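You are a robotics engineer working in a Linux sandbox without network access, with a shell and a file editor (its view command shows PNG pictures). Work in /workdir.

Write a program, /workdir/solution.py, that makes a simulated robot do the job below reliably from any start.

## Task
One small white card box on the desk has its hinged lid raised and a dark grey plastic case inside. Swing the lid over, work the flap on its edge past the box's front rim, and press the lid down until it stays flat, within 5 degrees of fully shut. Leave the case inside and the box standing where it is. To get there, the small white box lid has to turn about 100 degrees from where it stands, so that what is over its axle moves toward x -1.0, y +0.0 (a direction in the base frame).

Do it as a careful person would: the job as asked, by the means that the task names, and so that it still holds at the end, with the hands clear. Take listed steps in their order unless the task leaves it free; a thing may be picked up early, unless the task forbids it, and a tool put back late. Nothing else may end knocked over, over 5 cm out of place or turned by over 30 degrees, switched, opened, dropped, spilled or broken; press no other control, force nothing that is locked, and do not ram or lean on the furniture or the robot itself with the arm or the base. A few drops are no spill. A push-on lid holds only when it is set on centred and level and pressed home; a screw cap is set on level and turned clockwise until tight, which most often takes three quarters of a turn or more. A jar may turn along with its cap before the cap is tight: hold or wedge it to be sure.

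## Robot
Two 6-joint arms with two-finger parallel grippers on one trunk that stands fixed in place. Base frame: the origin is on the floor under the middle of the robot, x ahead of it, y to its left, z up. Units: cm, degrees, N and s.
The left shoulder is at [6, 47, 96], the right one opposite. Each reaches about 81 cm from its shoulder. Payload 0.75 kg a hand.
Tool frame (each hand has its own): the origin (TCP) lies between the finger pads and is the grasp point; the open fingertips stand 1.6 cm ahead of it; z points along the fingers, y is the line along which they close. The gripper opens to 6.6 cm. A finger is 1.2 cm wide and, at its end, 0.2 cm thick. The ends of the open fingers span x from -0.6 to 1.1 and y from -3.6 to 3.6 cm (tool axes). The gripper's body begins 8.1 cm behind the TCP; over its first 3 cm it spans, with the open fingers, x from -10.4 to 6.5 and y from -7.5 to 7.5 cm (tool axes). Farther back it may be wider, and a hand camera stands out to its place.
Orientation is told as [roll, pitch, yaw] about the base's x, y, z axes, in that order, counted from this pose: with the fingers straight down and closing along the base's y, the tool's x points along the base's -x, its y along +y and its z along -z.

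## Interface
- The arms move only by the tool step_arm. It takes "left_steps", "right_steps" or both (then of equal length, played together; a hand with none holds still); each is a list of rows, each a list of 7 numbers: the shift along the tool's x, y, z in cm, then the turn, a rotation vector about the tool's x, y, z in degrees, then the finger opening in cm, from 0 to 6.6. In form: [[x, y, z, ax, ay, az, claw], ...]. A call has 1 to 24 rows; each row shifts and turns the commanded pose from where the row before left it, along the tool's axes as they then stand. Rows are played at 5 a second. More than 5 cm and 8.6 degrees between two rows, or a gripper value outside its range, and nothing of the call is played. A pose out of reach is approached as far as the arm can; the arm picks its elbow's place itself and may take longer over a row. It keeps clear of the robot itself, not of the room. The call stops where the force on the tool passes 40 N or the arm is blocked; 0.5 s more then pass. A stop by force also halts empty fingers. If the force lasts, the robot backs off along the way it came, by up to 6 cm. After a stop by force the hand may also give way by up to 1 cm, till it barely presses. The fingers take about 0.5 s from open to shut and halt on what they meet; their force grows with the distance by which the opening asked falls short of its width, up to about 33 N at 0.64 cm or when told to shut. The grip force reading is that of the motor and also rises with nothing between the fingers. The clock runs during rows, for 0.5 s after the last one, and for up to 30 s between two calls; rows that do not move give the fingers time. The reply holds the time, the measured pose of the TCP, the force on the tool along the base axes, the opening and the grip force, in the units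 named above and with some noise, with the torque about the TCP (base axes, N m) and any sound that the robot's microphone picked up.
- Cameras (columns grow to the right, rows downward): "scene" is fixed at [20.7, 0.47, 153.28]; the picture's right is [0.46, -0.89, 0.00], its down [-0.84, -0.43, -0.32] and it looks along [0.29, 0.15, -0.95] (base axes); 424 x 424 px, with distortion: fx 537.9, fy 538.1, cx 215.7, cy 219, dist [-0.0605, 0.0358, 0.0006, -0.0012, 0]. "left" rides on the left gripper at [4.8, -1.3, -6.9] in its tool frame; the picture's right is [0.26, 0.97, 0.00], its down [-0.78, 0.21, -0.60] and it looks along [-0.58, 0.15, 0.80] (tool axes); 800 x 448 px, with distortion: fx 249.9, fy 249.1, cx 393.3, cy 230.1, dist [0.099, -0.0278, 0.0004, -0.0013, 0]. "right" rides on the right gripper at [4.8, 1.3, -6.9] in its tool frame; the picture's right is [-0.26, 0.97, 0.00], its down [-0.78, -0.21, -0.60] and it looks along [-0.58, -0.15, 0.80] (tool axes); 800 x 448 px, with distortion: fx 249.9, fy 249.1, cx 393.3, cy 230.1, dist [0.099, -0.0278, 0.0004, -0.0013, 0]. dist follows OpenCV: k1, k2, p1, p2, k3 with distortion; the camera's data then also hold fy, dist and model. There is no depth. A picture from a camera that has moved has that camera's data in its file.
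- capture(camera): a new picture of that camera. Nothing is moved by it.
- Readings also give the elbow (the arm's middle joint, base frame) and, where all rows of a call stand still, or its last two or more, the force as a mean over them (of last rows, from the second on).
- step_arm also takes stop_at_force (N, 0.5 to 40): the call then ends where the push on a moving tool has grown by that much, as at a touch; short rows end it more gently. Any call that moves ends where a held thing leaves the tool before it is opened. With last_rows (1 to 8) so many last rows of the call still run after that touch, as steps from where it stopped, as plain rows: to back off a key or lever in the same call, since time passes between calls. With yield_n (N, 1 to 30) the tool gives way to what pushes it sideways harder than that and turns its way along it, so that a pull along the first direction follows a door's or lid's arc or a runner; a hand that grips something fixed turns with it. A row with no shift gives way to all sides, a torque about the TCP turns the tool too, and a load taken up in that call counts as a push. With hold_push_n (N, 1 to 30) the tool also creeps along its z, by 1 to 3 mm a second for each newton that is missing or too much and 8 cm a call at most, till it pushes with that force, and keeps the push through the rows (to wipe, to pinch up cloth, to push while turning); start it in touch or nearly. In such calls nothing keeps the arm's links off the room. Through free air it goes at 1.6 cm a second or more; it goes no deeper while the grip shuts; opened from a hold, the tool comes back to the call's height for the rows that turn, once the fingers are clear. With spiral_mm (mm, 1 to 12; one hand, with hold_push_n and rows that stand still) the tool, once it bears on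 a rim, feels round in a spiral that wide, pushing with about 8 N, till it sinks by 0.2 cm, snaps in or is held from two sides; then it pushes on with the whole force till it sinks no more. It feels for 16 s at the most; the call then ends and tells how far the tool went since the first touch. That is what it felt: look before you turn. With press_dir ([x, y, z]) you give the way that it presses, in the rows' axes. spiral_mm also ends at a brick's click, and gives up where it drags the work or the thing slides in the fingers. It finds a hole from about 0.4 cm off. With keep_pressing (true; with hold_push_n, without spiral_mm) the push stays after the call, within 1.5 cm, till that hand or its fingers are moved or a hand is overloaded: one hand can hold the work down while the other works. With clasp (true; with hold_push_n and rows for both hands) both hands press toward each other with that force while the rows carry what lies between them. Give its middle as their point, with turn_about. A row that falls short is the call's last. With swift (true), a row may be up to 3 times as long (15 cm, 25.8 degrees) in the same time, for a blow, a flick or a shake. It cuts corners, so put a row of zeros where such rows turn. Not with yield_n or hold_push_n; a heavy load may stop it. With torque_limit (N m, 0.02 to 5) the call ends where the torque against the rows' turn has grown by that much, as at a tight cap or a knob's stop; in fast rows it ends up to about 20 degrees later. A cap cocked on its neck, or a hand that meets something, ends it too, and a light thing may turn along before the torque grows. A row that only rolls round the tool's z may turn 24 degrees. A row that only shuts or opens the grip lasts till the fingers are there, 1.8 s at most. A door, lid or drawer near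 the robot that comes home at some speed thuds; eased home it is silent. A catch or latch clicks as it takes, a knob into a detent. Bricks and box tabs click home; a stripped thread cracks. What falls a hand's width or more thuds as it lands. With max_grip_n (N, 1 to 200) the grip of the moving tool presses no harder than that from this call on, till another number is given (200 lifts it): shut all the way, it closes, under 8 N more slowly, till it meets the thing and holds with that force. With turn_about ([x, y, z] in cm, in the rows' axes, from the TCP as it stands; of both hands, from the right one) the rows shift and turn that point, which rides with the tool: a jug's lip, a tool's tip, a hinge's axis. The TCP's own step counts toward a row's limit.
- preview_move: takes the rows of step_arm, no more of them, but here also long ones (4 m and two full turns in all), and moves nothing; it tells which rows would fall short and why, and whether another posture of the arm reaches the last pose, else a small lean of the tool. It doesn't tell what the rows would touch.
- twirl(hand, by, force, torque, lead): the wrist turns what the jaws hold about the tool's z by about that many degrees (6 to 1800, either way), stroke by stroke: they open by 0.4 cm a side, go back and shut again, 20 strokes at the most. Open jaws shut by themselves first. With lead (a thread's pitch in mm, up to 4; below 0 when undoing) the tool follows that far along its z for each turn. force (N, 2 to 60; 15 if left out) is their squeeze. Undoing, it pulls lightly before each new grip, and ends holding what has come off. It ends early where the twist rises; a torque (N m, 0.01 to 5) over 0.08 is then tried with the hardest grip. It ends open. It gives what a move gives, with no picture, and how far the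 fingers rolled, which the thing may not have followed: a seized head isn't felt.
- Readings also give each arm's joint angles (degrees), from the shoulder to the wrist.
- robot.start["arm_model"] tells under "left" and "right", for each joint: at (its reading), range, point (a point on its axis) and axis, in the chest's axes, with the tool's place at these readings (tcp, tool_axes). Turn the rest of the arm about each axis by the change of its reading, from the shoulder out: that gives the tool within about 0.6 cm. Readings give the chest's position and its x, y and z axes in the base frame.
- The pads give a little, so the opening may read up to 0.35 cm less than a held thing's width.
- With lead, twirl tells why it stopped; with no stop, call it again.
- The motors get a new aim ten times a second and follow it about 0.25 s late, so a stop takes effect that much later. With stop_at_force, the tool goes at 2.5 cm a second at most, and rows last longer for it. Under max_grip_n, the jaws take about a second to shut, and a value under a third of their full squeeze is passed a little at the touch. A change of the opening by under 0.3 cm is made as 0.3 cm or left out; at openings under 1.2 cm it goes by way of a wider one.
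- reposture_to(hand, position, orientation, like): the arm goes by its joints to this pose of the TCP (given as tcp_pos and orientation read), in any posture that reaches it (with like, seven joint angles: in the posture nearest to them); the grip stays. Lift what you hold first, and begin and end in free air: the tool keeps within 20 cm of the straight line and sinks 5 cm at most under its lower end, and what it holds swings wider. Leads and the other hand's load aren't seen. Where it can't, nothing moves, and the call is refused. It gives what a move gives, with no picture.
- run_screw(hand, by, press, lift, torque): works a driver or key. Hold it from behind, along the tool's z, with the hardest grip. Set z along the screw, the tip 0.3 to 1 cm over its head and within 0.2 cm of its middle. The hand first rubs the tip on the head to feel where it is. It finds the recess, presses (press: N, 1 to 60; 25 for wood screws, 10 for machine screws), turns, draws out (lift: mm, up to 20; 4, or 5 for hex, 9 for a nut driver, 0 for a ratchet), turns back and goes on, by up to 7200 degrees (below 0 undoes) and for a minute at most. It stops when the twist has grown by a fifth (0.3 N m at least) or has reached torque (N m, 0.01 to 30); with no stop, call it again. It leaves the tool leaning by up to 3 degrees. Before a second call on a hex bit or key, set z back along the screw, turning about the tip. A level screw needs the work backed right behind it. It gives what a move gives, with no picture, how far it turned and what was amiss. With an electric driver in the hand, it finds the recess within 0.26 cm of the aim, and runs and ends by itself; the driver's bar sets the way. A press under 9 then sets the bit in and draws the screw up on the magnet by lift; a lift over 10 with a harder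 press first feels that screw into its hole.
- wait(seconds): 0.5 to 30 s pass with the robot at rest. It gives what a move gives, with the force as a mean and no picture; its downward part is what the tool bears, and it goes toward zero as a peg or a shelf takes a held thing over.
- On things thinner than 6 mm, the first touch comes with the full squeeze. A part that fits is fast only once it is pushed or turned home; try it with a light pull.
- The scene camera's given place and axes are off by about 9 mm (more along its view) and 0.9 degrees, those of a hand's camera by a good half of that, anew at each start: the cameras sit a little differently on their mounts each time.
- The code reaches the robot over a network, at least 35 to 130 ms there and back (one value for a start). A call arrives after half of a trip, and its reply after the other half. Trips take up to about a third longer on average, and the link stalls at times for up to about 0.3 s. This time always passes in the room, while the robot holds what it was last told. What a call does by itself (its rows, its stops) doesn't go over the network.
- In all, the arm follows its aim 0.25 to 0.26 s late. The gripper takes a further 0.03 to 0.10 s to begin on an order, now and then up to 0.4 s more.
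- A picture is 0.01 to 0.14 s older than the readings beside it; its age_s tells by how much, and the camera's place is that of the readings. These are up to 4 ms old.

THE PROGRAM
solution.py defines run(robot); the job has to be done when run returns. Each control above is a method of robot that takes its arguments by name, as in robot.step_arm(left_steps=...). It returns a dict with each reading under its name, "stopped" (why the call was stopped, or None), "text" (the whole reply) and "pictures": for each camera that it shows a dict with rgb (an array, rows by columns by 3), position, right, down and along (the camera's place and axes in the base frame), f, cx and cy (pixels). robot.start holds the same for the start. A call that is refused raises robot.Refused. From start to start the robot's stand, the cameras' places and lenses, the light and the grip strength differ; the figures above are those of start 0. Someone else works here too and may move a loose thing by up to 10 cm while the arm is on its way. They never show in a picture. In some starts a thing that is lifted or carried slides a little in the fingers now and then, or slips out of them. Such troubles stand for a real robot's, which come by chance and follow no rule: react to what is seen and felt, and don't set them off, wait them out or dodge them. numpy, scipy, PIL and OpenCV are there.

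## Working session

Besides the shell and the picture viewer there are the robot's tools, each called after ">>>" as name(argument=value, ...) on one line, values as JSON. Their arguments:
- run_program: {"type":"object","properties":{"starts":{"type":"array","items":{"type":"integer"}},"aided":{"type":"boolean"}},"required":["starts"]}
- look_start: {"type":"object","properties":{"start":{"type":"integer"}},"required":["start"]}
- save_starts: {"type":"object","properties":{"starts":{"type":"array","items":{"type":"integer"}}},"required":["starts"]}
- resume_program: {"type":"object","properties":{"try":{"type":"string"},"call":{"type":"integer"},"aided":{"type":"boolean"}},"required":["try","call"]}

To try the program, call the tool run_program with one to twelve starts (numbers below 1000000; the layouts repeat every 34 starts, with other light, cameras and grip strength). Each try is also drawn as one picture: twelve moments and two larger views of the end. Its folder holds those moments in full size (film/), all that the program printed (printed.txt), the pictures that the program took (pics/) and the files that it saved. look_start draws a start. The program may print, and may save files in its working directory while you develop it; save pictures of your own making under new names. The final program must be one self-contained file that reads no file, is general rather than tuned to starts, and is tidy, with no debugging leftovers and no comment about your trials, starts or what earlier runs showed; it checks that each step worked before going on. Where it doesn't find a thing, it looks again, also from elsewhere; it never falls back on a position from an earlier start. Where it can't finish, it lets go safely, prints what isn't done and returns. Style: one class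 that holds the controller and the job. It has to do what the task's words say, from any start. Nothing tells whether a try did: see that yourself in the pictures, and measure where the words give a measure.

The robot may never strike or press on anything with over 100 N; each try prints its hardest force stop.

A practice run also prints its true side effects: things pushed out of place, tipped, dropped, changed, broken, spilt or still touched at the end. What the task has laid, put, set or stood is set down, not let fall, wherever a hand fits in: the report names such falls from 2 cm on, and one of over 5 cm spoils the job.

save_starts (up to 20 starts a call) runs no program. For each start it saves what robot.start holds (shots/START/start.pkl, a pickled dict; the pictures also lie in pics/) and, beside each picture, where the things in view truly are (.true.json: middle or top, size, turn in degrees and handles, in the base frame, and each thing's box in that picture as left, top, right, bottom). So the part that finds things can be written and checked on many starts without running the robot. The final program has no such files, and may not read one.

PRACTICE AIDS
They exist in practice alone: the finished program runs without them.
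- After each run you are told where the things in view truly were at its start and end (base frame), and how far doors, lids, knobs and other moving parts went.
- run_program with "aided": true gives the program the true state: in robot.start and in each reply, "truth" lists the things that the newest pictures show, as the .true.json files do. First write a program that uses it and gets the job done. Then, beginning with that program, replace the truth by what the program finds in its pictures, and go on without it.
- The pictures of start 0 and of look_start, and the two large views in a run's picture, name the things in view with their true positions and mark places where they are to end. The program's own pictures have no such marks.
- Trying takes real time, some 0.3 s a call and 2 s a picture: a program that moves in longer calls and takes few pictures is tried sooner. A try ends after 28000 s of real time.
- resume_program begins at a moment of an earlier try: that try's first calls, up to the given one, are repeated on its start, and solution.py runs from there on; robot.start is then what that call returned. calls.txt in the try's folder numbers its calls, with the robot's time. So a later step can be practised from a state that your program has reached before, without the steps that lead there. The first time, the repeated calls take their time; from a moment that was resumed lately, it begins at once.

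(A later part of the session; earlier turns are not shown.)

View /tmp/m.png

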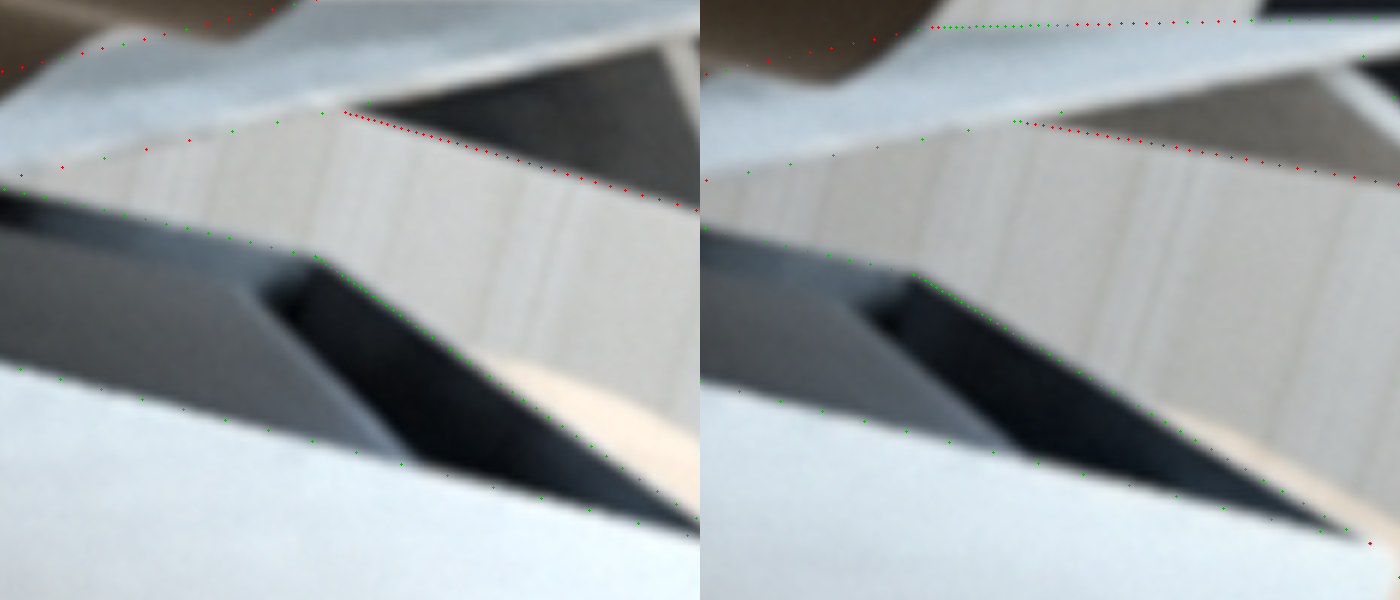

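```bash
cd /workdir; ls; ls dev runs; cat dev/mk.sh dev/lib0.py dev/kin.py dev/ctl.py
```

```text
__pycache__
dev
pics
runs
shots
solution.py
start0
dev:
ctl.py
e1.py
e2.py
e3.py
e4.py
e5.py
e6.py
e7.py
e8.py
kin.py
lib0.py
mk.sh
mont.py
plot.py
v1.py
v2.py
vis.py

runs:
002_start1
004_start0
005_start0
006_start0
007_start2
008_start2
008_start3
009_start2
010_start2
011_start0
#!/bin/bash
cd /workdir/dev; cat "$@" > /workdir/solution.py; python3 -m py_compile /workdir/solution.py
import numpy as np, cv2, pickle, json
from scipy.spatial.transform import Rotation as Rot
R0=np.diag([-1.,1,-1])
def ori2R(o): return Rot.from_euler('xyz',o,degrees=True).as_matrix()@R0
def R2ori(R): return Rot.from_matrix(R@R0).as_euler('xyz',degrees=True)
def unit(v):
    v=np.array(v,float); return v/np.linalg.norm(v)
def frame(z,x=None,y=None):
    z=unit(z)
    if x is not None:
        x=np.array(x,float); x=unit(x-z*(x@z)); y=np.cross(z,x)
    else:
        y=np.array(y,float); y=unit(y-z*(y@z)); x=np.cross(y,z)
    return np.c_[x,y,z]
class X:
    def __init__(s,robot):
        s.r=robot; s.last=robot.start; s.n=0
        s.cmd={h:s.pose(h) for h in('left','right')}
        s.grip={h:float(min(6.6,max(0,s.last[h+'_gripper_width']))) for h in('left','right')}
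        s.log=[]
    def pose(s,h): return np.array(s.last[h+'_tcp_pos'],float),ori2R(s.last[h+'_orientation'])
    def rows(s,h,p,R=None,g=None,step=3.,n=None):
        p0,Ra=s.cmd[h]; R=Ra if R is None else R; g=s.grip[h] if g is None else g
        p=np.array(p,float); rv=Rot.from_matrix(Ra.T@R).as_rotvec()
        if n is None: n=int(max(1,np.ceil(np.linalg.norm(p-p0)/step),np.ceil(np.degrees(np.linalg.norm(rv))/8)))
        out=[];Rk=Ra
        for k in range(n):
            out.append([*map(float,Rk.T@(p-p0)/n),*map(float,np.degrees(rv)/n),float(g)])
            Rk=Rk@Rot.from_rotvec(rv/n).as_matrix()
        return out,(p,R),g
    def go(s,h,p,R=None,g=None,step=3.,n=None,**kw):
        rows,c,g=s.rows(h,p,R,g,step,n)
        for i in range(0,len(rows),24):
            s.last=s.r.step_arm(**{h+'_steps':rows[i:i+24]},**kw)
        s.cmd[h]=c; s.grip[h]=g
        s.show(h)
        return s.last
    def show(s,h):
        p,R=s.pose(h)
        print(f"t={s.last['t']:.1f}",h,'cmd',np.round(s.cmd[h][0],2),'err',np.round(p-s.cmd[h][0],2),'rerr',np.round(np.degrees(Rot.from_matrix(R@s.cmd[h][1].T).as_rotvec()),1),'F',s.last[h+'_force'],'w',s.last[h+'_gripper_width'],s.last['stopped'] or '',list(s.last.get('pictures',{})), [l for l in s.last['text'].split('\n') if 'sound' in l.lower() or 'heard' in l.lower()] or '')
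    def truth(s,d=None):
        d=d or s.last
        t=d.get('truth')
        if t is None: return {}
        if isinstance(t,dict): t=t.get('things',t)
        return {a['name']:a for a in t}
    def tell(s,d=None):
        T=s.truth(d); b=T.get('small white box',{});l=T.get('small white box lid',{});f=T.get('small white box tuck flap',{})
        print('      box',b.get('centre'),b.get('yaw'),b.get('tilt'),'lid',l.get('now'),'flap',f.get('now'),f.get('pivot'),f.get('centre'))
    def snap(s,cam,tag=''):
        d=s.r.capture(camera=cam); s.n+=1
        pickle.dump(d,open(f'snap_{s.n:02d}_{cam}{tag}.pkl','wb'))
        return d
    def servo(s,h,tip,R=None,g=None,step=2.,it=3,tol=0.1,gain=0.8):
        R=s.cmd[h][1] if R is None else R
        p=np.array(tip,float)-1.6*R[:,2]
        off=getattr(s,'off',{}).get(h,np.zeros(3))
        s.go(h,p+off,R,g,step)
        for k in range(it):
            pm,Rm=s.pose(h); e=np.array(tip)-(pm+1.6*Rm[:,2])
            if np.abs(e).max()<tol: break
            off=off+gain*e
            s.go(h,p+off,R,g,step)
        s.off={**getattr(s,'off',{}),h:off}
        pm,Rm=s.pose(h); print('   ==> tip',np.round(pm+1.6*Rm[:,2],2),'want',np.round(tip,2))
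class Arm:
    def __init__(s,start,h):
        m=start['arm_model'][h]
        keep=[i for i,r in enumerate(m['range']) if r[1]>r[0]]; s.keep=keep
        A=np.array(start['chest axes']).T; o=np.array(start['chest position'])
        s.at=np.array(m['at'])[keep]; s.rng=np.array(m['range'])[keep]
        s.pt=np.array(m['point'])[keep]@A.T+o; s.ax=np.array([unit(a) for a in np.array(m['axis'])[keep]])@A.T
        s.p0=A@np.array(m['tcp'])+o; s.R0=Rot.from_matrix(A@np.array(m['tool_axes']).T).as_matrix()
    def fk(s,q,jac=False):
        R=np.eye(3);t=np.zeros(3);P=[];A=[]
        for i in range(6):
            a=R@s.ax[i];p=R@s.pt[i]+t;P.append(p);A.append(a)
            Ri=Rot.from_rotvec(a*np.radians(q[i]-s.at[i])).as_matrix()
            R=Ri@R;t=Ri@(t-p)+p
        p=R@s.p0+t;Rt=R@s.R0
        if not jac: return p,Rt
        A=np.array(A);P=np.array(P)
        return p,Rt,np.vstack([np.cross(A,p-P).T*np.pi/180,A.T])
    def ik(s,p,R,q):
        q=np.array(q,float)
        for k in range(60):
            pk,Rk,J=s.fk(q,True)
            e=np.r_[p-pk,np.degrees(Rot.from_matrix(R@Rk.T).as_rotvec())]
            if np.abs(e).max()<1e-4: break
            d=np.linalg.solve(J.T@J+1e-4*np.eye(6),J.T@e); d*=min(1,15/np.abs(d).max()); q+=d
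        return q,np.abs(e).max()
def dirv(yaw,dip):
    y,d=np.radians([yaw,dip]); return np.array([np.cos(d)*np.cos(y),np.cos(d)*np.sin(y),-np.sin(d)])
def tool(yaw,dip,roll=0):
    return frame(dirv(yaw,dip),y=[-np.sin(np.radians(yaw)),np.cos(np.radians(yaw)),0])@Rot.from_euler('z',roll,degrees=True).as_matrix()
TIP=np.array([0,0,1.6])
class C(X):
    def __init__(s,robot):
        super().__init__(robot)
        s.A={h:Arm(robot.start,h) for h in s.cmd}
        s.eup={h:np.array([-.13,-.68,-.38,0,-.12,0]) for h in s.cmd}
        s.edn={h:np.array([.13,1.45,.38,0,.36,0]) for h in s.cmd}
        s.qc={h:s.q(h) for h in s.cmd}
        s.verbose=True
    def q(s,h):
        return s.A[h].ik(*s.pose(h),np.array(s.last[h+'_joint angles'])[s.A[h].keep])[0]
    def tip(s,h,off=TIP):
        p,R=s.pose(h); return p+R@off
    def plan(s,h,qs,g):
        """rows that take the joints through qs"""
        A=s.A[h]; q=s.q(h); qc=s.qc[h].copy(); p0,Ra=s.cmd[h]; rows=[]
        def add(qc):
            nonlocal p0,Ra
            p,R=A.fk(qc); rv=Rot.from_matrix(Ra.T@R).as_rotvec()
            n=int(max(1,np.ceil(np.linalg.norm(p-p0)/4.8),np.ceil(np.degrees(np.linalg.norm(rv))/8.4)))
            for k in range(n):
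                rows.append([*map(float,Ra.T@(p-p0)/n),*map(float,np.degrees(rv)/n),float(g)]); Ra=Ra@Rot.from_rotvec(rv/n).as_matrix()
            p0,Ra=p,R
        d=np.zeros(6)
        for qk in qs:
            dq=qk-q
            up=dq>0.04; dn=dq<-0.04
            qc=np.where(up,qk-s.eup[h],np.where(dn,qk-s.edn[h],qc))
            qc[[3,5]]=qk[[3,5]]
            d=np.where(up,1,np.where(dn,-1,d)); q=np.where(up|dn,qk,q)
            add(qc)
        return rows,qc,(p0,Ra),d
    def play(s,paths,grips={},**kw):
        pl={};q0={h:s.q(h) for h in paths}
        for h,qs in paths.items():
            s.grip[h]=grips.get(h,s.grip[h]); pl[h]=s.plan(h,qs,s.grip[h])
        n=max(len(v[0]) for v in pl.values())
        for h in pl:
            while len(pl[h][0])<n: pl[h][0].append([0.]*6+[s.grip[h]])
        for i in range(0,n,24):
            s.last=s.r.step_arm(**{h+'_steps':pl[h][0][i:i+24] for h in pl},**kw)
        for h,(rows,qc,c,d) in pl.items():
            s.qc[h]=qc; s.cmd[h]=c; e=s.q(h)-qc
            if getattr(s,'learn',True):
              for j in (0,1,2,4):
                E=s.eup[h] if d[j]>0 else s.edn[h] if d[j]<0 else None
                if E is not None: E[j]+=(0.6 if j==1 else 0.3)*np.clip(e[j]-E[j],-.6,.6)
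    def line(s,h,tip,R=None,step=1.,off=TIP,n=None):
        A=s.A[h]; q=s.q(h); p0,Ra=A.fk(q); t0=p0+Ra@off
        s.Rw=getattr(s,'Rw',{}); R=s.Rw.get(h,Ra) if R is None else R; s.Rw[h]=R
        rv=Rot.from_matrix(Ra.T@R).as_rotvec(); tip=np.array(tip,float)
        n=n or int(max(1,np.ceil(np.linalg.norm(tip-t0)/step),np.ceil(np.degrees(np.linalg.norm(rv))/6)))
        qs=[]
        for k in range(1,n+1):
            Rk=Ra@Rot.from_rotvec(rv*k/n).as_matrix()
            q,e=A.ik(t0+(tip-t0)*k/n-Rk@off,Rk,q); qs.append(q)
            if e>0.05: print('IK fail',h,e,np.round(q))
        return qs
    def mv(s,h,tip,R=None,g=None,step=1.,off=TIP,it=0,tol=0.12,**kw):
        for k in range(it+1):
            s.play({h:s.line(h,tip,R,step,off)},{} if g is None else {h:g},**kw)
            e=s.tip(h,off)-tip
            if np.abs(e).max()<tol: break
        if s.verbose: print(f"t={s.last['t']:.1f}",h[0],np.round(tip,2),'err',np.round(e,2),'F',s.last[h+'_force'],s.last['stopped'] or '',s.sound())
    def sound(s):
        return [l for l in s.last['text'].split('\n') if any(w in l.lower() for w in('sound','heard','click','micro'))] or ''
    def camframe(s,h):
        cam=s.r.start['pictures'][h]; p,R=np.array(s.r.start[h+'_tcp_pos']),ori2R(s.r.start[h+'_orientation'])
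        return R.T@(cam['position']-p),R.T@np.c_[cam['right'],cam['down'],cam['along']]
```

```bash
cd /workdir; cat dev/vis.py; cat dev/e8.py; cat dev/mont.py
```

```text
import itertools
def rot(v): return Rot.from_rotvec(np.asarray(v,float),degrees=True).as_matrix()
def project(pic,P):
    z=np.maximum(P[...,2],1e-3); x,y=P[...,0]/z,P[...,1]/z
    r2=np.minimum(x*x+y*y,3.5); k1,k2,p1,p2,k3=pic['dist']
    g=1+r2*(k1+r2*(k2+r2*k3))
    return np.stack([pic['cx']+pic['f']*(x*g+2*p1*x*y+p2*(r2+2*x*x)),pic['cy']+pic['fy']*(y*g+p1*(r2+2*y*y)+2*p2*x*y)],-1)
def sample(img,uv):
    sh=uv.shape[:-1]; m=np.clip(uv,-9,9999).reshape(-1,sh[-1],2).astype(np.float32)
    return cv2.remap(img,m,None,cv2.INTER_LINEAR,borderMode=cv2.BORDER_REPLICATE).reshape(*sh,-1)
def inside(pic,uv,m=4):
    h,w=pic['rgb'].shape[:2]
    return (uv[...,0]>m)&(uv[...,0]<w-m)&(uv[...,1]>m)&(uv[...,1]<h-m)
def axes(pic): return Rot.from_matrix(np.c_[pic['right'],pic['down'],pic['along']]).as_matrix()
def blur(pic,s): return cv2.GaussianBlur(pic['rgb'].astype(np.float32),(0,0),s)
def finger_step(a,b):
    la,lb=a.mean(-1),b.mean(-1)
    return np.clip((lb-la)/(lb+la+40),0,1)*np.clip((170-la)/50,0,1)
def card_step(a,b):
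    la,lb=a.mean(-1),b.mean(-1)
    qa=(a[...,2]-a[...,0])/(a[...,2]+a[...,0]+20); qb=(b[...,2]-b[...,0])/(b[...,2]+b[...,0]+20)
    dl=(la-lb)/(la+lb+40)
    return np.tanh(np.hypot(8*np.maximum(qa-qb,0),6*np.maximum(dl,0)))*np.clip((la-50)/50,0,1)*np.clip((qa+0.14)/0.08,0,1)
def match(img,uv,nrm,reach,step_fn):
    d=np.arange(-reach-2,reach+2.01,0.5)
    pr=sample(img,uv[:,None]+d[None,:,None]*nrm[:,None])
    k=4
    gate=step_fn(pr[:,:-2*k],pr[:,2*k:])
    g=np.linalg.norm(pr[:,k+1:len(d)-k+1]-pr[:,k-1:len(d)-k-1],axis=-1); d=d[k:-k]
    peak=np.zeros(g.shape,bool); peak[:,1:-1]=(g[:,1:-1]>=g[:,:-2])&(g[:,1:-1]>g[:,2:])
    s=gate*np.tanh(g/12)*peak
    i=np.clip((s*np.exp(-0.5*(d/(0.7*reach))**2)).argmax(1),1,len(d)-2); r=np.arange(len(uv))
    a,b,c=g[r,i-1],g[r,i],g[r,i+1]
    return d[i]+0.5*np.clip(0.5*(a-c)/np.minimum(a-2*b+c,-1e-6),-1,1),s[r,i]
# ---- box
D=dict(a=3.1,b=4.6,h=2.5,t=0.08,hx=3.1,hz=2.55,L=6.2,lb=4.6,lt=0.08,fp=5.9,fn=0.0,fb=4.3,fl=1.15)
def parts(lid,flap,D=D):
    th,fa=np.radians([lid,lid+flap]); y=np.array([0,1.,0])
    u=np.array([-np.cos(th),0,np.sin(th)]); n=np.cross(y,u); v=np.array([-np.sin(fa),0,-np.cos(fa)])
    H=np.array([D['hx'],0,D['hz']])
    return [(np.array([0,0,D['h']/2]),np.eye(3),np.array([D['a'],D['b'],D['h']/2])),
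            (H+u*D['L']/2,np.c_[u,y,np.cross(u,y)],np.array([D['L']/2,D['lb'],D['lt']/2])),
            (H+u*D['fp']-n*D['fn']+v*D['fl']/2,np.c_[v,y,np.cross(v,y)],np.array([D['fl']/2,D['fb'],D['lt']/2]))]
def entry(part,eye,P):
    c,R,hs=part; o=(eye-c)@R; d=(P-eye)@R; d=np.where(np.abs(d)<1e-9,1e-9,d)
    t1,t2=(-hs-o)/d,(hs-o)/d; lo=np.minimum(t1,t2); near=lo.max(-1)
    return np.where((near<np.maximum(t1,t2).min(-1))&(near>0),near,np.inf),lo.argmax(-1)
def box_edges(lid,flap,eye,D=D,gap=0.22):
    S=parts(lid,flap,D); out=[]
    for i,(c,R,hs) in enumerate(S):
        e=(eye-c)@R
        for k in range(3):
            a,b=(k+1)%3,(k+2)%3; n=int(2*hs[k]/gap)
            if n<2: continue
            for sa,sb in itertools.product((-1,1),repeat=2):
                fa,fb=sa*e[a]>hs[a],sb*e[b]>hs[b]
                p=np.zeros((n,3)); p[:,k]=(np.arange(n)+0.5)/n*2-1; p[:,a]=sa; p[:,b]=sb
                rim=i==0 and k!=2 and p[0,2]>0 and e[2]>hs[2]
                ins=np.zeros(3)
                if rim:
                    if k==1 and p[0,0]>0: continue
                    ins[1-k]=-p[0,1-k]
                elif fa==fb: continue
                P=c+(p*hs+ins*D['t'])@R.T; m=np.cross(R[:,k],P-eye); m/=np.linalg.norm(m,axis=1)[:,None]
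                m*=np.sign(m@ins if rim else ((P-c)*m).sum(1))[:,None]
                ok=np.ones(n,bool)
                for j in range(3):
                    if j==i: continue
                    ok&=entry(S[j],eye,P)[0]>1-0.12/np.linalg.norm(P-eye,axis=1)
                    t,face=entry(S[j],eye,P+0.1*m)
                    ok&=np.isinf(t)|((j==0)&(face==2))
                out+= [(i,*p[q],*ins,*R[:,k],*m[q]) for q in np.flatnonzero(ok)]
    o=np.array(out); return dict(part=o[:,0].astype(int),loc=o[:,1:4],ins=o[:,4:7],tan=o[:,7:10],out=o[:,10:13])
def edge_points(E,lid,flap,D=D):
    c,R,hs=(np.array(v)[E['part']] for v in zip(*parts(lid,flap,D)))
    return c+np.einsum('nij,nj->ni',R,E['loc']*hs+E['ins']*D['t'])
def normals(see,P,tan,out):
    uv=see(P); t=see(P+0.01*tan)-uv; n=np.c_[-t[:,1],t[:,0]]; n/=np.linalg.norm(n,axis=1)[:,None]+1e-12
    return uv,n*np.sign((n*(see(P+0.01*out)-uv)).sum(1))[:,None]
def solve(model,x,x0,sigma,tgt,nrm,w,scale,it=3):
    for _ in range(it):
        f=lambda x:((model(x)-tgt)*nrm).sum(1)
        r=f(x); J=np.stack([(f(x+1e-3*e)-r)/1e-3 for e in np.eye(len(x))],1)
        W=w/(1+(r/scale)**2)**2/max(scale,1)**2/4
        A=J.T@(J*W[:,None])+np.diag(1/sigma**2)
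        x=x-np.linalg.solve(A,J.T@(W*r)+(x-x0)/sigma**2)
    return x,f(x),np.sqrt(np.diag(np.linalg.inv(A)))
def fit_box(pic,eye,Rc,lid,flap,sigma,mask=None,search=40,D=D):
    """eye,Rc: the camera in the box's frame"""
    def cam(x): Q=rot(x[3:6]); return Q@eye+x[:3],Q@Rc
    def see(x,P): e,R=cam(x); return project(pic,(P-e)@R)
    def edges(x):
        E=box_edges(x[6],x[7],cam(x)[0],D); P=edge_points(E,x[6],x[7],D)
        uv,n=normals(lambda P:see(x,P),P,E['tan'],E['out'])
        return E,uv,n
    def free(uv):
        ok=inside(pic,uv)
        return ok if mask is None else ok&(sample(mask,uv)[...,0]<0.5)
    x=np.r_[np.zeros(6),lid,flap]; x0=x.copy(); sigma=np.array(sigma,float)
    if search:
        E,uv,n=edges(x); g=np.arange(-search,search+1,2.); sh=np.array(list(itertools.product(g,g)))
        img=blur(pic,1.5); U=uv[None]+sh[:,None]
        s=((card_step(sample(img,U-3*n),sample(img,U+3*n))-0.25)*free(U)).sum(1)*np.exp(-0.15*(sh**2).sum(1)/search**2)
        best=sh[s.argmax()]
        x,_,_=solve(lambda x:see(x,edge_points(E,x[6],x[7],D)),x,x0,sigma*np.r_[np.ones(6),.01,.01],uv+best,n,np.ones(len(uv)),30.)
    img=blur(pic,0.7)
    for reach in (12,9,7,5,4,3):
        E,uv,n=edges(x); d,w=match(img,uv,n,reach,card_step); ok=free(uv); w=w*ok
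        x,r,sd=solve(lambda x:see(x,edge_points(E,x[6],x[7],D)),x,x0,sigma,uv+d[:,None]*n,n,w,reach/3)
    good=(np.abs(r)<1.2)&(w>0.2)
    return dict(cam=cam(x),lid=x[6],flap=x[7],sd=sd,E=E,uv=uv,n=n,tgt=uv+d[:,None]*n,ok=ok,good=good,w=w,r=r,x=x,
                q=[(int(good[E['part']==i].sum()),int(ok[E['part']==i].sum())) for i in range(3)])
def draw(pic,res,s=2,crop=True):
    im=cv2.resize(pic['rgb'][...,::-1],None,fx=s,fy=s,interpolation=cv2.INTER_CUBIC)
    for p,ok,g in zip(res['uv'],res['ok'],res['good']):
        if np.abs(p).max()<3000: cv2.circle(im,tuple(np.round((p+0.5)*s-0.5).astype(int)),1,(0,200,0) if g else (0,0,255) if ok else (255,0,255),-1)
    return im
def loadpic(f):
    p=json.load(open(f.replace('.png','.json'))); p={k:np.array(v) if isinstance(v,list) else v for k,v in p.items()}
    p['rgb']=cv2.imread(f)[...,::-1].copy(); return p
def run(robot):
    x=C(robot); x.verbose=False
    T=x.truth(); H=np.array(T['small white box lid']['pivot'])
    for h,P,R in(('left',H+[-2,14,4],tool(-70,62)),('right',H+[-6,-9,2],tool(70,62))):
        x.mv(h,P+[0,0,6],R,step=3)
        x.mv(h,P,R,step=3)
        for g in (6.6,4.4,2.2,0):
            x.mv(h,P,g=g); x.last=robot.wait(seconds=0.5); d=x.snap(h); c=d['pictures'][h]; p,Rr=x.pose(h)
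            print(h,x.last[h+'_gripper_width'],np.round(Rr.T@(c['position']-p),2),np.round(Rr.T@c['along'],4))
        x.mv(h,P+[-5,0,12],R,step=3)
import sys
from PIL import Image, ImageDraw
def mont(files,cols=2,out='/tmp/m.png',crop=None,scale=1):
    ims=[]
    for f in files:
        im=Image.open(f).convert('RGB')
        if crop: im=im.crop(crop)
        if scale!=1: im=im.resize((int(im.width*scale),int(im.height*scale)),Image.BICUBIC)
        ImageDraw.Draw(im).text((3,3),'/'.join(f.split('/')[-3::2]),fill=(255,255,0))
        ims.append(im)
    w=max(i.width for i in ims);h=max(i.height for i in ims)
    W=Image.new('RGB',(w*cols,h*((len(ims)+cols-1)//cols)))
    for i,im in enumerate(ims): W.paste(im,((i%cols)*w,(i//cols)*h))
    W.save(out)
if __name__=='__main__':
    a=sys.argv[1:]; cols=int(a[0]); crop=None; scale=1
    a=a[1:]
    if ',' in a[0]: crop=tuple(map(int,a[0].split(','))); a=a[1:]
    if a[0].startswith('x'): scale=float(a[0][1:]); a=a[1:]
    mont(a,cols,crop=crop,scale=scale)
```

View /workdir/start0/pics/000_scene.png

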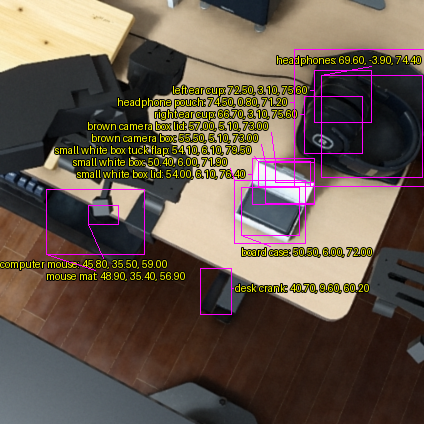

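```bash
cd /workdir; cat dev/e7.py; ls runs/010_start2 runs/010_start2/pics runs/011_start0 runs/011_start0/pics; cat shots/0/pics/*scene.true.json | head -150
```

```text
def run(robot):
    x=C(robot); x.verbose=False
    T=x.truth(); H=np.array(T['small white box lid']['pivot'])
    Rl=tool(-65,58); Rr=tool(20,50)
    x.mv('left',H+[3,2,11],Rl,g=0,step=3)
    x.mv('left',H+[3.0,1,5.0])
    for a in (100,90,80,70,60,50,40,30):
        r=np.radians(a); x.mv('left',H+[-4.8*np.cos(r)+0.3*np.sin(r),1,4.8*np.sin(r)+0.3*np.cos(r)],step=0.4)
    x.mv('left',H+[-3,3,8],step=2)
    x.mv('left',H+[1.0,6,3],tool(-90,45),step=2)
    x.mv('left',H+[1.0,3.8,-0.8],it=1)
    x.mv('left',H+[0.3,3.8,-0.8],it=1)
    x.mv('right',H+[-10,3,8],Rr,g=0,step=3)
    T=x.truth(x.snap('right')); x.tell(x.snap('left'))
    F=np.array(T['small white box tuck flap']['centre'])
    x.verbose=True
    x.mv('right',F+[-2,3,0.15],it=2)
    for d in np.arange(-0.8,1.0,0.2):
        x.mv('right',F+[d,3,0.15]); x.tell(x.snap('left'))
    x.snap('right')
    for z in np.arange(0.2,2.3,0.3):
        x.mv('right',F+[d-0.1*z,3,0.15-z]); x.tell(x.snap('left'))
    x.snap('right')
    x.mv('right',F+[-2,3,-1]);x.tell(x.snap('left'));x.snap('right')
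runs/010_start2:
calls.txt
film
film.png
pics
printed.txt
snap_01_right.pkl
snap_02_left.pkl
snap_03_left.pkl
snap_04_left.pkl
snap_05_left.pkl
snap_06_left.pkl
snap_07_left.pkl
snap_08_left.pkl
snap_09_left.pkl
snap_10_left.pkl
snap_11_left.pkl
snap_12_right.pkl
snap_13_left.pkl
snap_14_left.pkl
snap_15_left.pkl
snap_16_left.pkl
snap_17_left.pkl
snap_18_left.pkl
snap_19_left.pkl
snap_20_right.pkl
snap_21_left.pkl
snap_22_right.pkl
solution.py

runs/010_start2/pics:
000_left.json
000_left.png
000_right.json
000_right.png
000_scene.json
000_scene.png
021_right.json
021_right.png
022_left.json
022_left.png
027_left.json
027_left.png
030_left.json
030_left.png
032_left.json
032_left.png
034_left.json
034_left.png
036_left.json
036_left.png
038_left.json
038_left.png
040_left.json
040_left.png
043_left.json
043_left.png
045_left.json
045_left.png
046_right.json
046_right.png
048_left.json
048_left.png
050_left.json
050_left.png
052_left.json
052_left.png
054_left.json
054_left.png
057_left.json
057_left.png
059_left.json
059_left.png
061_left.json
061_left.png
062_right.json
062_right.png
064_left.json
064_left.png
065_right.json
065_right.png

runs/011_start0:
calls.txt
film
film.png
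pics
printed.txt
snap_01_left.pkl
snap_02_left.pkl
snap_03_left.pkl
snap_04_left.pkl
snap_05_right.pkl
snap_06_right.pkl
snap_07_right.pkl
snap_08_right.pkl
solution.py

runs/011_start0/pics:
000_left.json
000_left.png
000_right.json
000_right.png
000_scene.json
000_scene.png
006_left.json
006_left.png
009_left.json
009_left.png
013_left.json
013_left.png
016_left.json
016_left.png
023_right.json
023_right.png
027_right.json
027_right.png
030_right.json
030_right.png
033_right.json
033_right.png
{"time_s": 0.0, "things": [{"name": "small white box lid", "centre": [54.0, 6.1, 76.4], "handles": [[54.5, 6.1, 79.4]], "moves": "turns", "axis": [0.0, 1.0, 0.0], "pivot": [53.5, 6.1, 73.3], "now": 99.6, "shut_open": [0.0, 150.0], "box": [252, 158, 314, 204]}, {"name": "small white box tuck flap", "centre": [54.1, 6.1, 79.5], "moves": "turns", "axis": [0.0, -1.0, 0.0], "pivot": [54.5, 6.1, 79.1], "now": -36.6, "shut_open": [-40.0, 20.0], "box": [258, 161, 310, 186]}, {"name": "board case", "centre": [50.5, 6.0, 72.0], "size": [8.0, 5.0, 1.8], "yaw": -90.0, "tilt": 0, "foot_top_z": [71.1, 72.9], "box": [241, 187, 299, 235]}, {"name": "small white box", "centre": [50.4, 6.0, 71.9], "size": [9.2, 6.2, 2.5], "yaw": -90.0, "tilt": 0, "foot_top_z": [70.7, 73.2], "box": [234, 180, 305, 243]}, {"name": "brown camera box", "centre": [55.5, 5.1, 73.0], "size": [6.8, 4.6, 2.8], "yaw": -91.0, "tilt": 90, "foot_top_z": [70.7, 75.3], "box": [265, 162, 314, 203]}, {"name": "brown camera box lid", "centre": [57.0, 5.1, 73.0], "handles": [[57.0, 5.1, 75.3]], "moves": "turns", "axis": [0.02, 1.0, 0.0], "pivot": [57.0, 5.1, 70.7], "now": -0.0, "shut_open": [0.0, 150.0], "box": [275, 162, 314, 182]}, {"name": "desk crank", "centre": [40.7, 9.6, 60.2], "handles": [[37.2, 9.5, 56.0]], "moves": "turns",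 "axis": [1.0, 0.0, 0.0], "pivot": [43.6, 9.7, 65.2], "now": -0.0, "shut_open": [0.0, 14400.0], "box": [200, 268, 231, 314]}, {"name": "headphones", "centre": [69.6, -3.9, 74.4], "size": [14.6, 14.5, 7.8], "yaw": -90.0, "tilt": 9, "foot_top_z": [69.4, 79.5], "box": [321, 75, 422, 177]}, {"name": "right ear cup", "centre": [66.7, 3.1, 75.6], "moves": "turns", "axis": [0.0, -0.16, 0.99], "pivot": [65.1, 3.1, 75.6], "now": 0.0, "shut_open": [0.0, 25.0], "box": [304, 96, 362, 153]}, {"name": "computer mouse", "centre": [45.8, 35.5, 59.0], "size": [6.7, 12.4, 3.9], "yaw": -77.0, "tilt": 0, "foot_top_z": [57.1, 61.0], "box": [88, 205, 118, 224]}, {"name": "left ear cup", "centre": [72.5, 3.1, 75.6], "moves": "turns", "axis": [0.0, -0.16, 0.99], "pivot": [74.1, 3.1, 75.6], "now": -0.0, "shut_open": [0.0, -25.0], "box": [314, 70, 371, 122]}, {"name": "mouse mat", "centre": [48.9, 35.4, 56.9], "size": [19.9, 25.0, 0.3], "yaw": -90.0, "tilt": 0, "foot_top_z": [56.8, 57.1], "box": [46, 189, 144, 254]}, {"name": "headphone pouch", "centre": [74.5, 0.8, 71.2], "size": [24.0, 25.0, 1.2], "yaw": -90.0, "tilt": 0, "foot_top_z": [70.6, 71.8], "box": [294, 49, 436, 186]}]}
```

```bash
cd /workdir; cat runs/010_start2/printed.txt; python3 dev/mont.py 2 runs/010_start2/pics/{021_right,022_left,045_left,046_right,061_left,062_right}.png
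```

```text
      box [45.4, 1.0, 71.9] -90.0 0 lid 24.2 flap -36.8 [43.2, 1.0, 75.7] [42.7, 1.0, 75.4]
t=26.6 r [40.7   4.   75.55] err [-0.02 -0.02 -0.22] F [9.3, 17.9, -9.6]  
t=27.5 r [41.9   4.   75.55] err [ 0.03 -0.04 -0.07] F [-8.6, -17.0, 6.4]  
      box [45.4, 1.0, 71.9] -90.0 0 lid 24.2 flap -36.8 [43.2, 1.0, 75.7] [42.7, 1.0, 75.4]
t=28.4 r [42.1   4.   75.55] err [-0.07  0.07 -0.01] F [-9.3, -17.4, 6.7]  
      box [45.4, 1.0, 71.9] -90.0 0 lid 24.2 flap -36.8 [43.2, 1.0, 75.7] [42.7, 1.0, 75.4]
t=29.2 r [42.3   4.   75.55] err [-0.01 -0.04 -0.05] F [-8.8, -15.9, 5.5]  
      box [45.4, 1.0, 71.9] -90.0 0 lid 24.2 flap -34.3 [43.2, 1.0, 75.7] [42.7, 1.0, 75.4]
t=30.2 r [42.5   4.   75.55] err [-0.06 -0.12 -0.02] F [-10.1, -17.0, 6.1]  
      box [45.4, 1.0, 71.9] -90.0 0 lid 24.2 flap -30.7 [43.2, 1.0, 75.7] [42.7, 1.0, 75.4]
t=31.1 r [42.7   4.   75.55] err [ 0.05 -0.09 -0.02] F [-10.1, -18.4, 6.7]  
      box [45.5, 1.0, 71.9] -91.0 0 lid 24.3 flap -24.2 [43.3, 1.1, 75.7] [42.9, 1.1, 75.3]
t=31.9 r [42.9   4.   75.55] err [-0.    0.24  0.06] F [-9.9, -20.0, 5.9]  
      box [45.5, 1.1, 71.9] -91.0 0 lid 25.4 flap -9.3 [43.3, 1.1, 75.8] [43.0, 1.1, 75.4]
t=32.9 r [43.1   4.   75.55] err [-0.22  0.16 -0.11] F [0.0, 7.0, 2.6]  
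      box [45.6, 1.0, 72.0] -90.0 0 lid 23.9 flap -3.4 [43.4, 1.0, 75.7] [43.1, 1.0, 75.2]
t=33.7 r [43.3   4.   75.55] err [-0.22  0.13 -0.03] F [-12.3, -18.6, 5.4]  
      box [45.8, 1.1, 72.0] -89.0 0 lid 25.3 flap -1.2 [43.6, 1.0, 75.8] [43.4, 1.0, 75.3]
t=34.9 r [43.5   4.   75.55] err [-0.24  0.26  0.03] F [-7.2, -7.9, 6.8]  
      box [45.9, 1.2, 72.0] -89.0 0 lid 26.0 flap 0.6 [43.8, 1.1, 75.9] [43.5, 1.1, 75.4]
t=35.8 r [43.48  4.   75.35] err [-0.14  0.13 -0.01] F [-3.3, -2.5, 4.6]  
      box [46.4, 0.9, 71.9] -84.0 0 lid 24.9 flap 11.4 [44.2, 0.6, 75.8] [44.1, 0.6, 75.2]
t=36.7 r [43.45  4.   75.05] err [ 0.15 -0.15 -0.03] F [-1.0, 0.6, 5.1]  
      box [46.5, 0.7, 71.9] -81.0 0 lid 31.2 flap 8.7 [44.7, 0.4, 76.3] [44.5, 0.4, 75.8]
t=37.5 r [43.42  4.   74.75] err [-0.1  -0.07 -0.1 ] F [0.0, 1.4, 5.7]  
      box [46.5, 0.7, 71.9] -81.0 0 lid 29.2 flap -5.5 [44.6, 0.3, 76.2] [44.3, 0.3, 75.7]
t=38.4 r [43.39  4.   74.45] err [ 0.08 -0.08  0.01] F [-9.0, -14.2, 7.5]  
      box [46.6, 0.6, 71.9] -81.0 0 lid 29.4 flap 2.7 [44.6, 0.3, 76.2] [44.3, 0.3, 75.7]
t=39.2 r [43.36  4.   74.15] err [ 0.03  0.09 -0.01] F [-8.5, -19.0, 7.1]  
      box [46.5, 0.7, 71.9] -81.0 0 lid 28.0 flap -3.0 [44.5, 0.3, 76.0] [44.2, 0.3, 75.6]
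t=40.2 r [43.33  4.   73.85] err [0.03 0.13 0.13] F [2.0, 3.6, 3.9]  
      box [46.5, 0.7, 71.9] -82.0 0 lid 26.5 flap -1.9 [44.4, 0.4, 75.9] [44.1, 0.3, 75.4]
t=41.1 r [43.3   4.   73.55] err [0.02 0.07 0.19] F [1.2, 6.1, 5.0]  
      box [46.5, 0.7, 71.9] -82.0 0 lid 24.2 flap -1.8 [44.3, 0.3, 75.7] [44.1, 0.3, 75.2]
t=42.4 r [40.7  4.  74.4] err [ 0.07 -0.03 -0.2 ] F [9.4, 18.9, -11.0]  
      box [46.5, 0.6, 71.9] -82.0 0 lid 21.5 flap -36.7 [44.2, 0.3, 75.4] [43.7, 0.2, 75.1]
```

View /tmp/m.png

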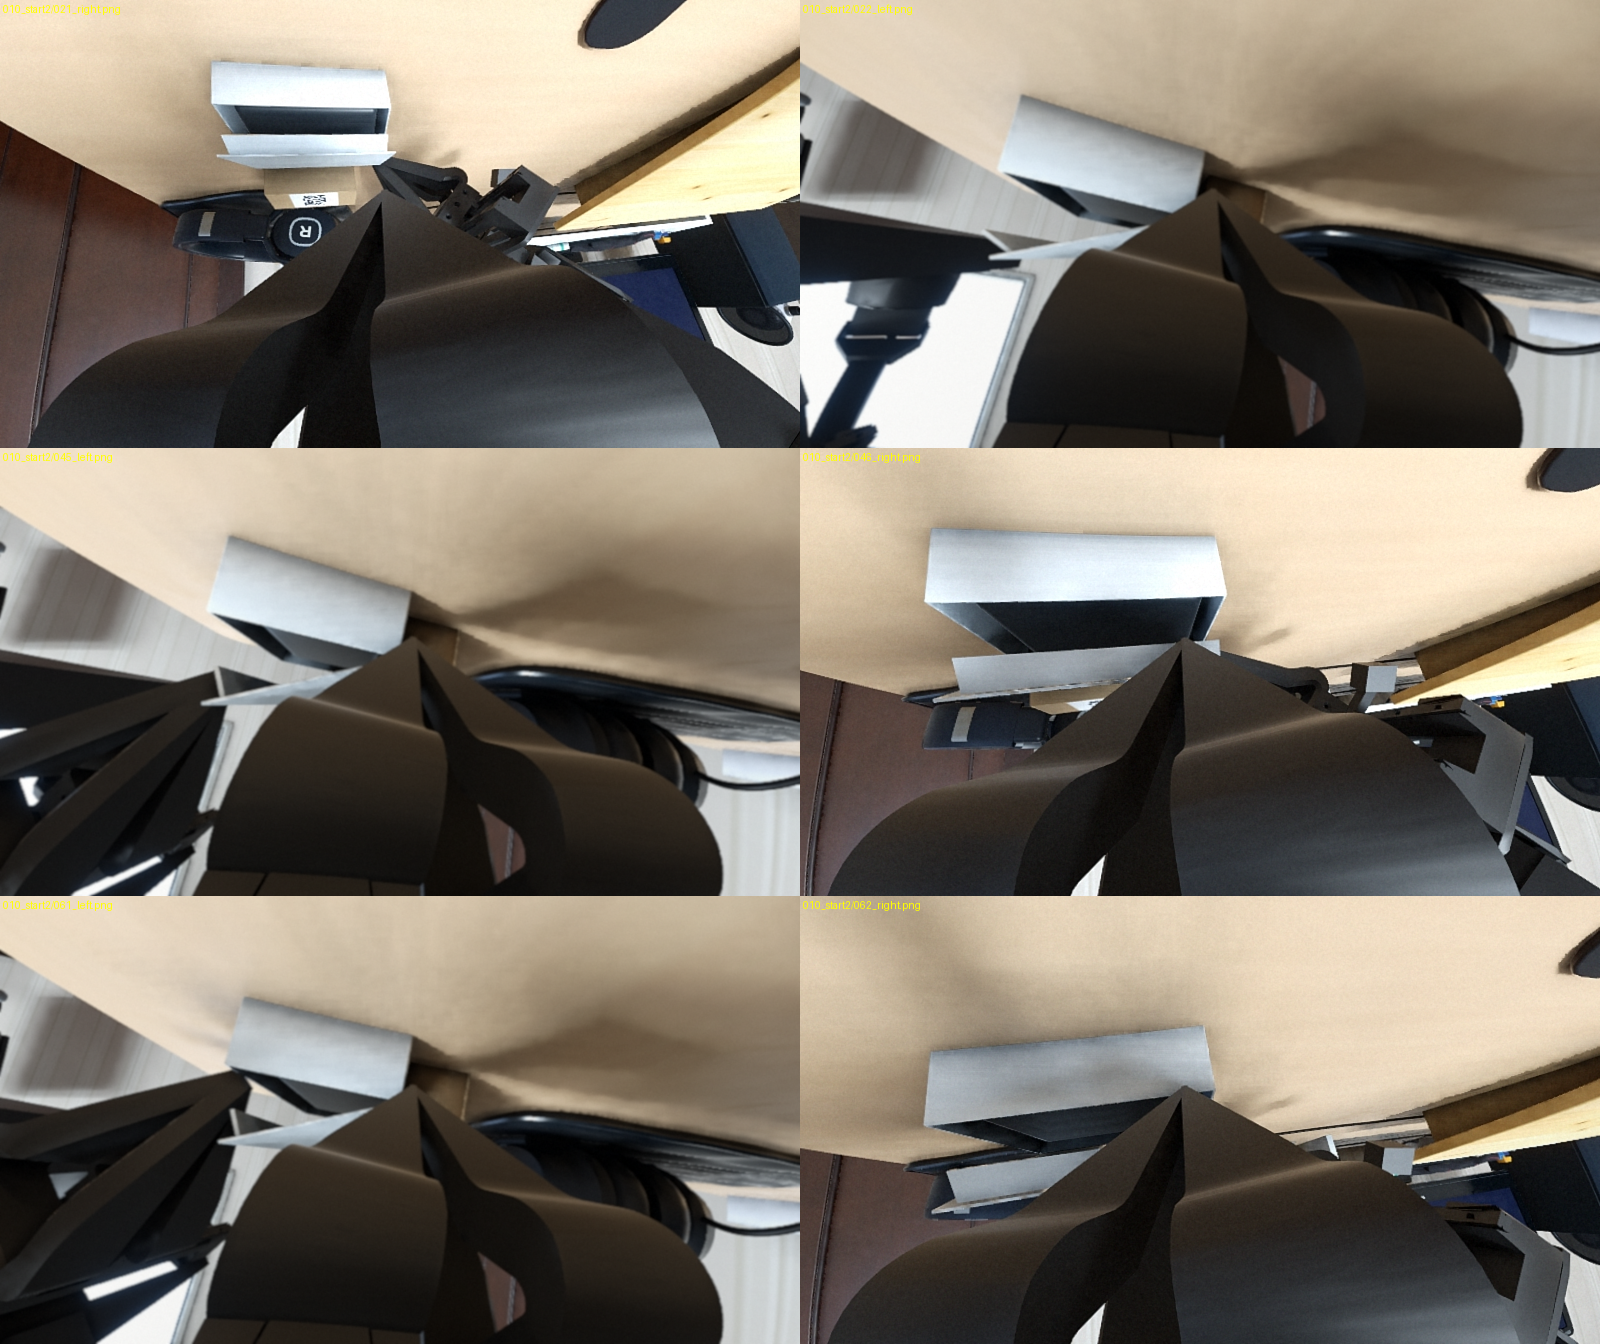

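```bash
cd /workdir; cat runs/011_start0/printed.txt; python3 dev/mont.py 2 runs/011_start0/pics/{006_left,023_right,009_left,027_right,013_left,030_right,016_left,033_right}.png
```

```text
left 6.59 [ 4.71 -1.2  -6.96] [-0.576   0.1543  0.8028]
left 4.42 [ 4.71 -1.22 -6.97] [-0.5761  0.1543  0.8026]
left 2.21 [ 4.73 -1.21 -6.97] [-0.5771  0.1539  0.8021]
left 0.0 [ 4.73 -1.22 -6.98] [-0.5759  0.154   0.8028]
right 6.59 [ 4.83  1.25 -6.96] [-0.5766 -0.1495  0.8033]
right 4.42 [ 4.84  1.26 -6.98] [-0.5773 -0.15    0.8025]
right 2.21 [ 4.83  1.27 -7.  ] [-0.5772 -0.1511  0.8025]
right 0.0 [ 4.82  1.29 -6.96] [-0.5758 -0.1508  0.8036]
```

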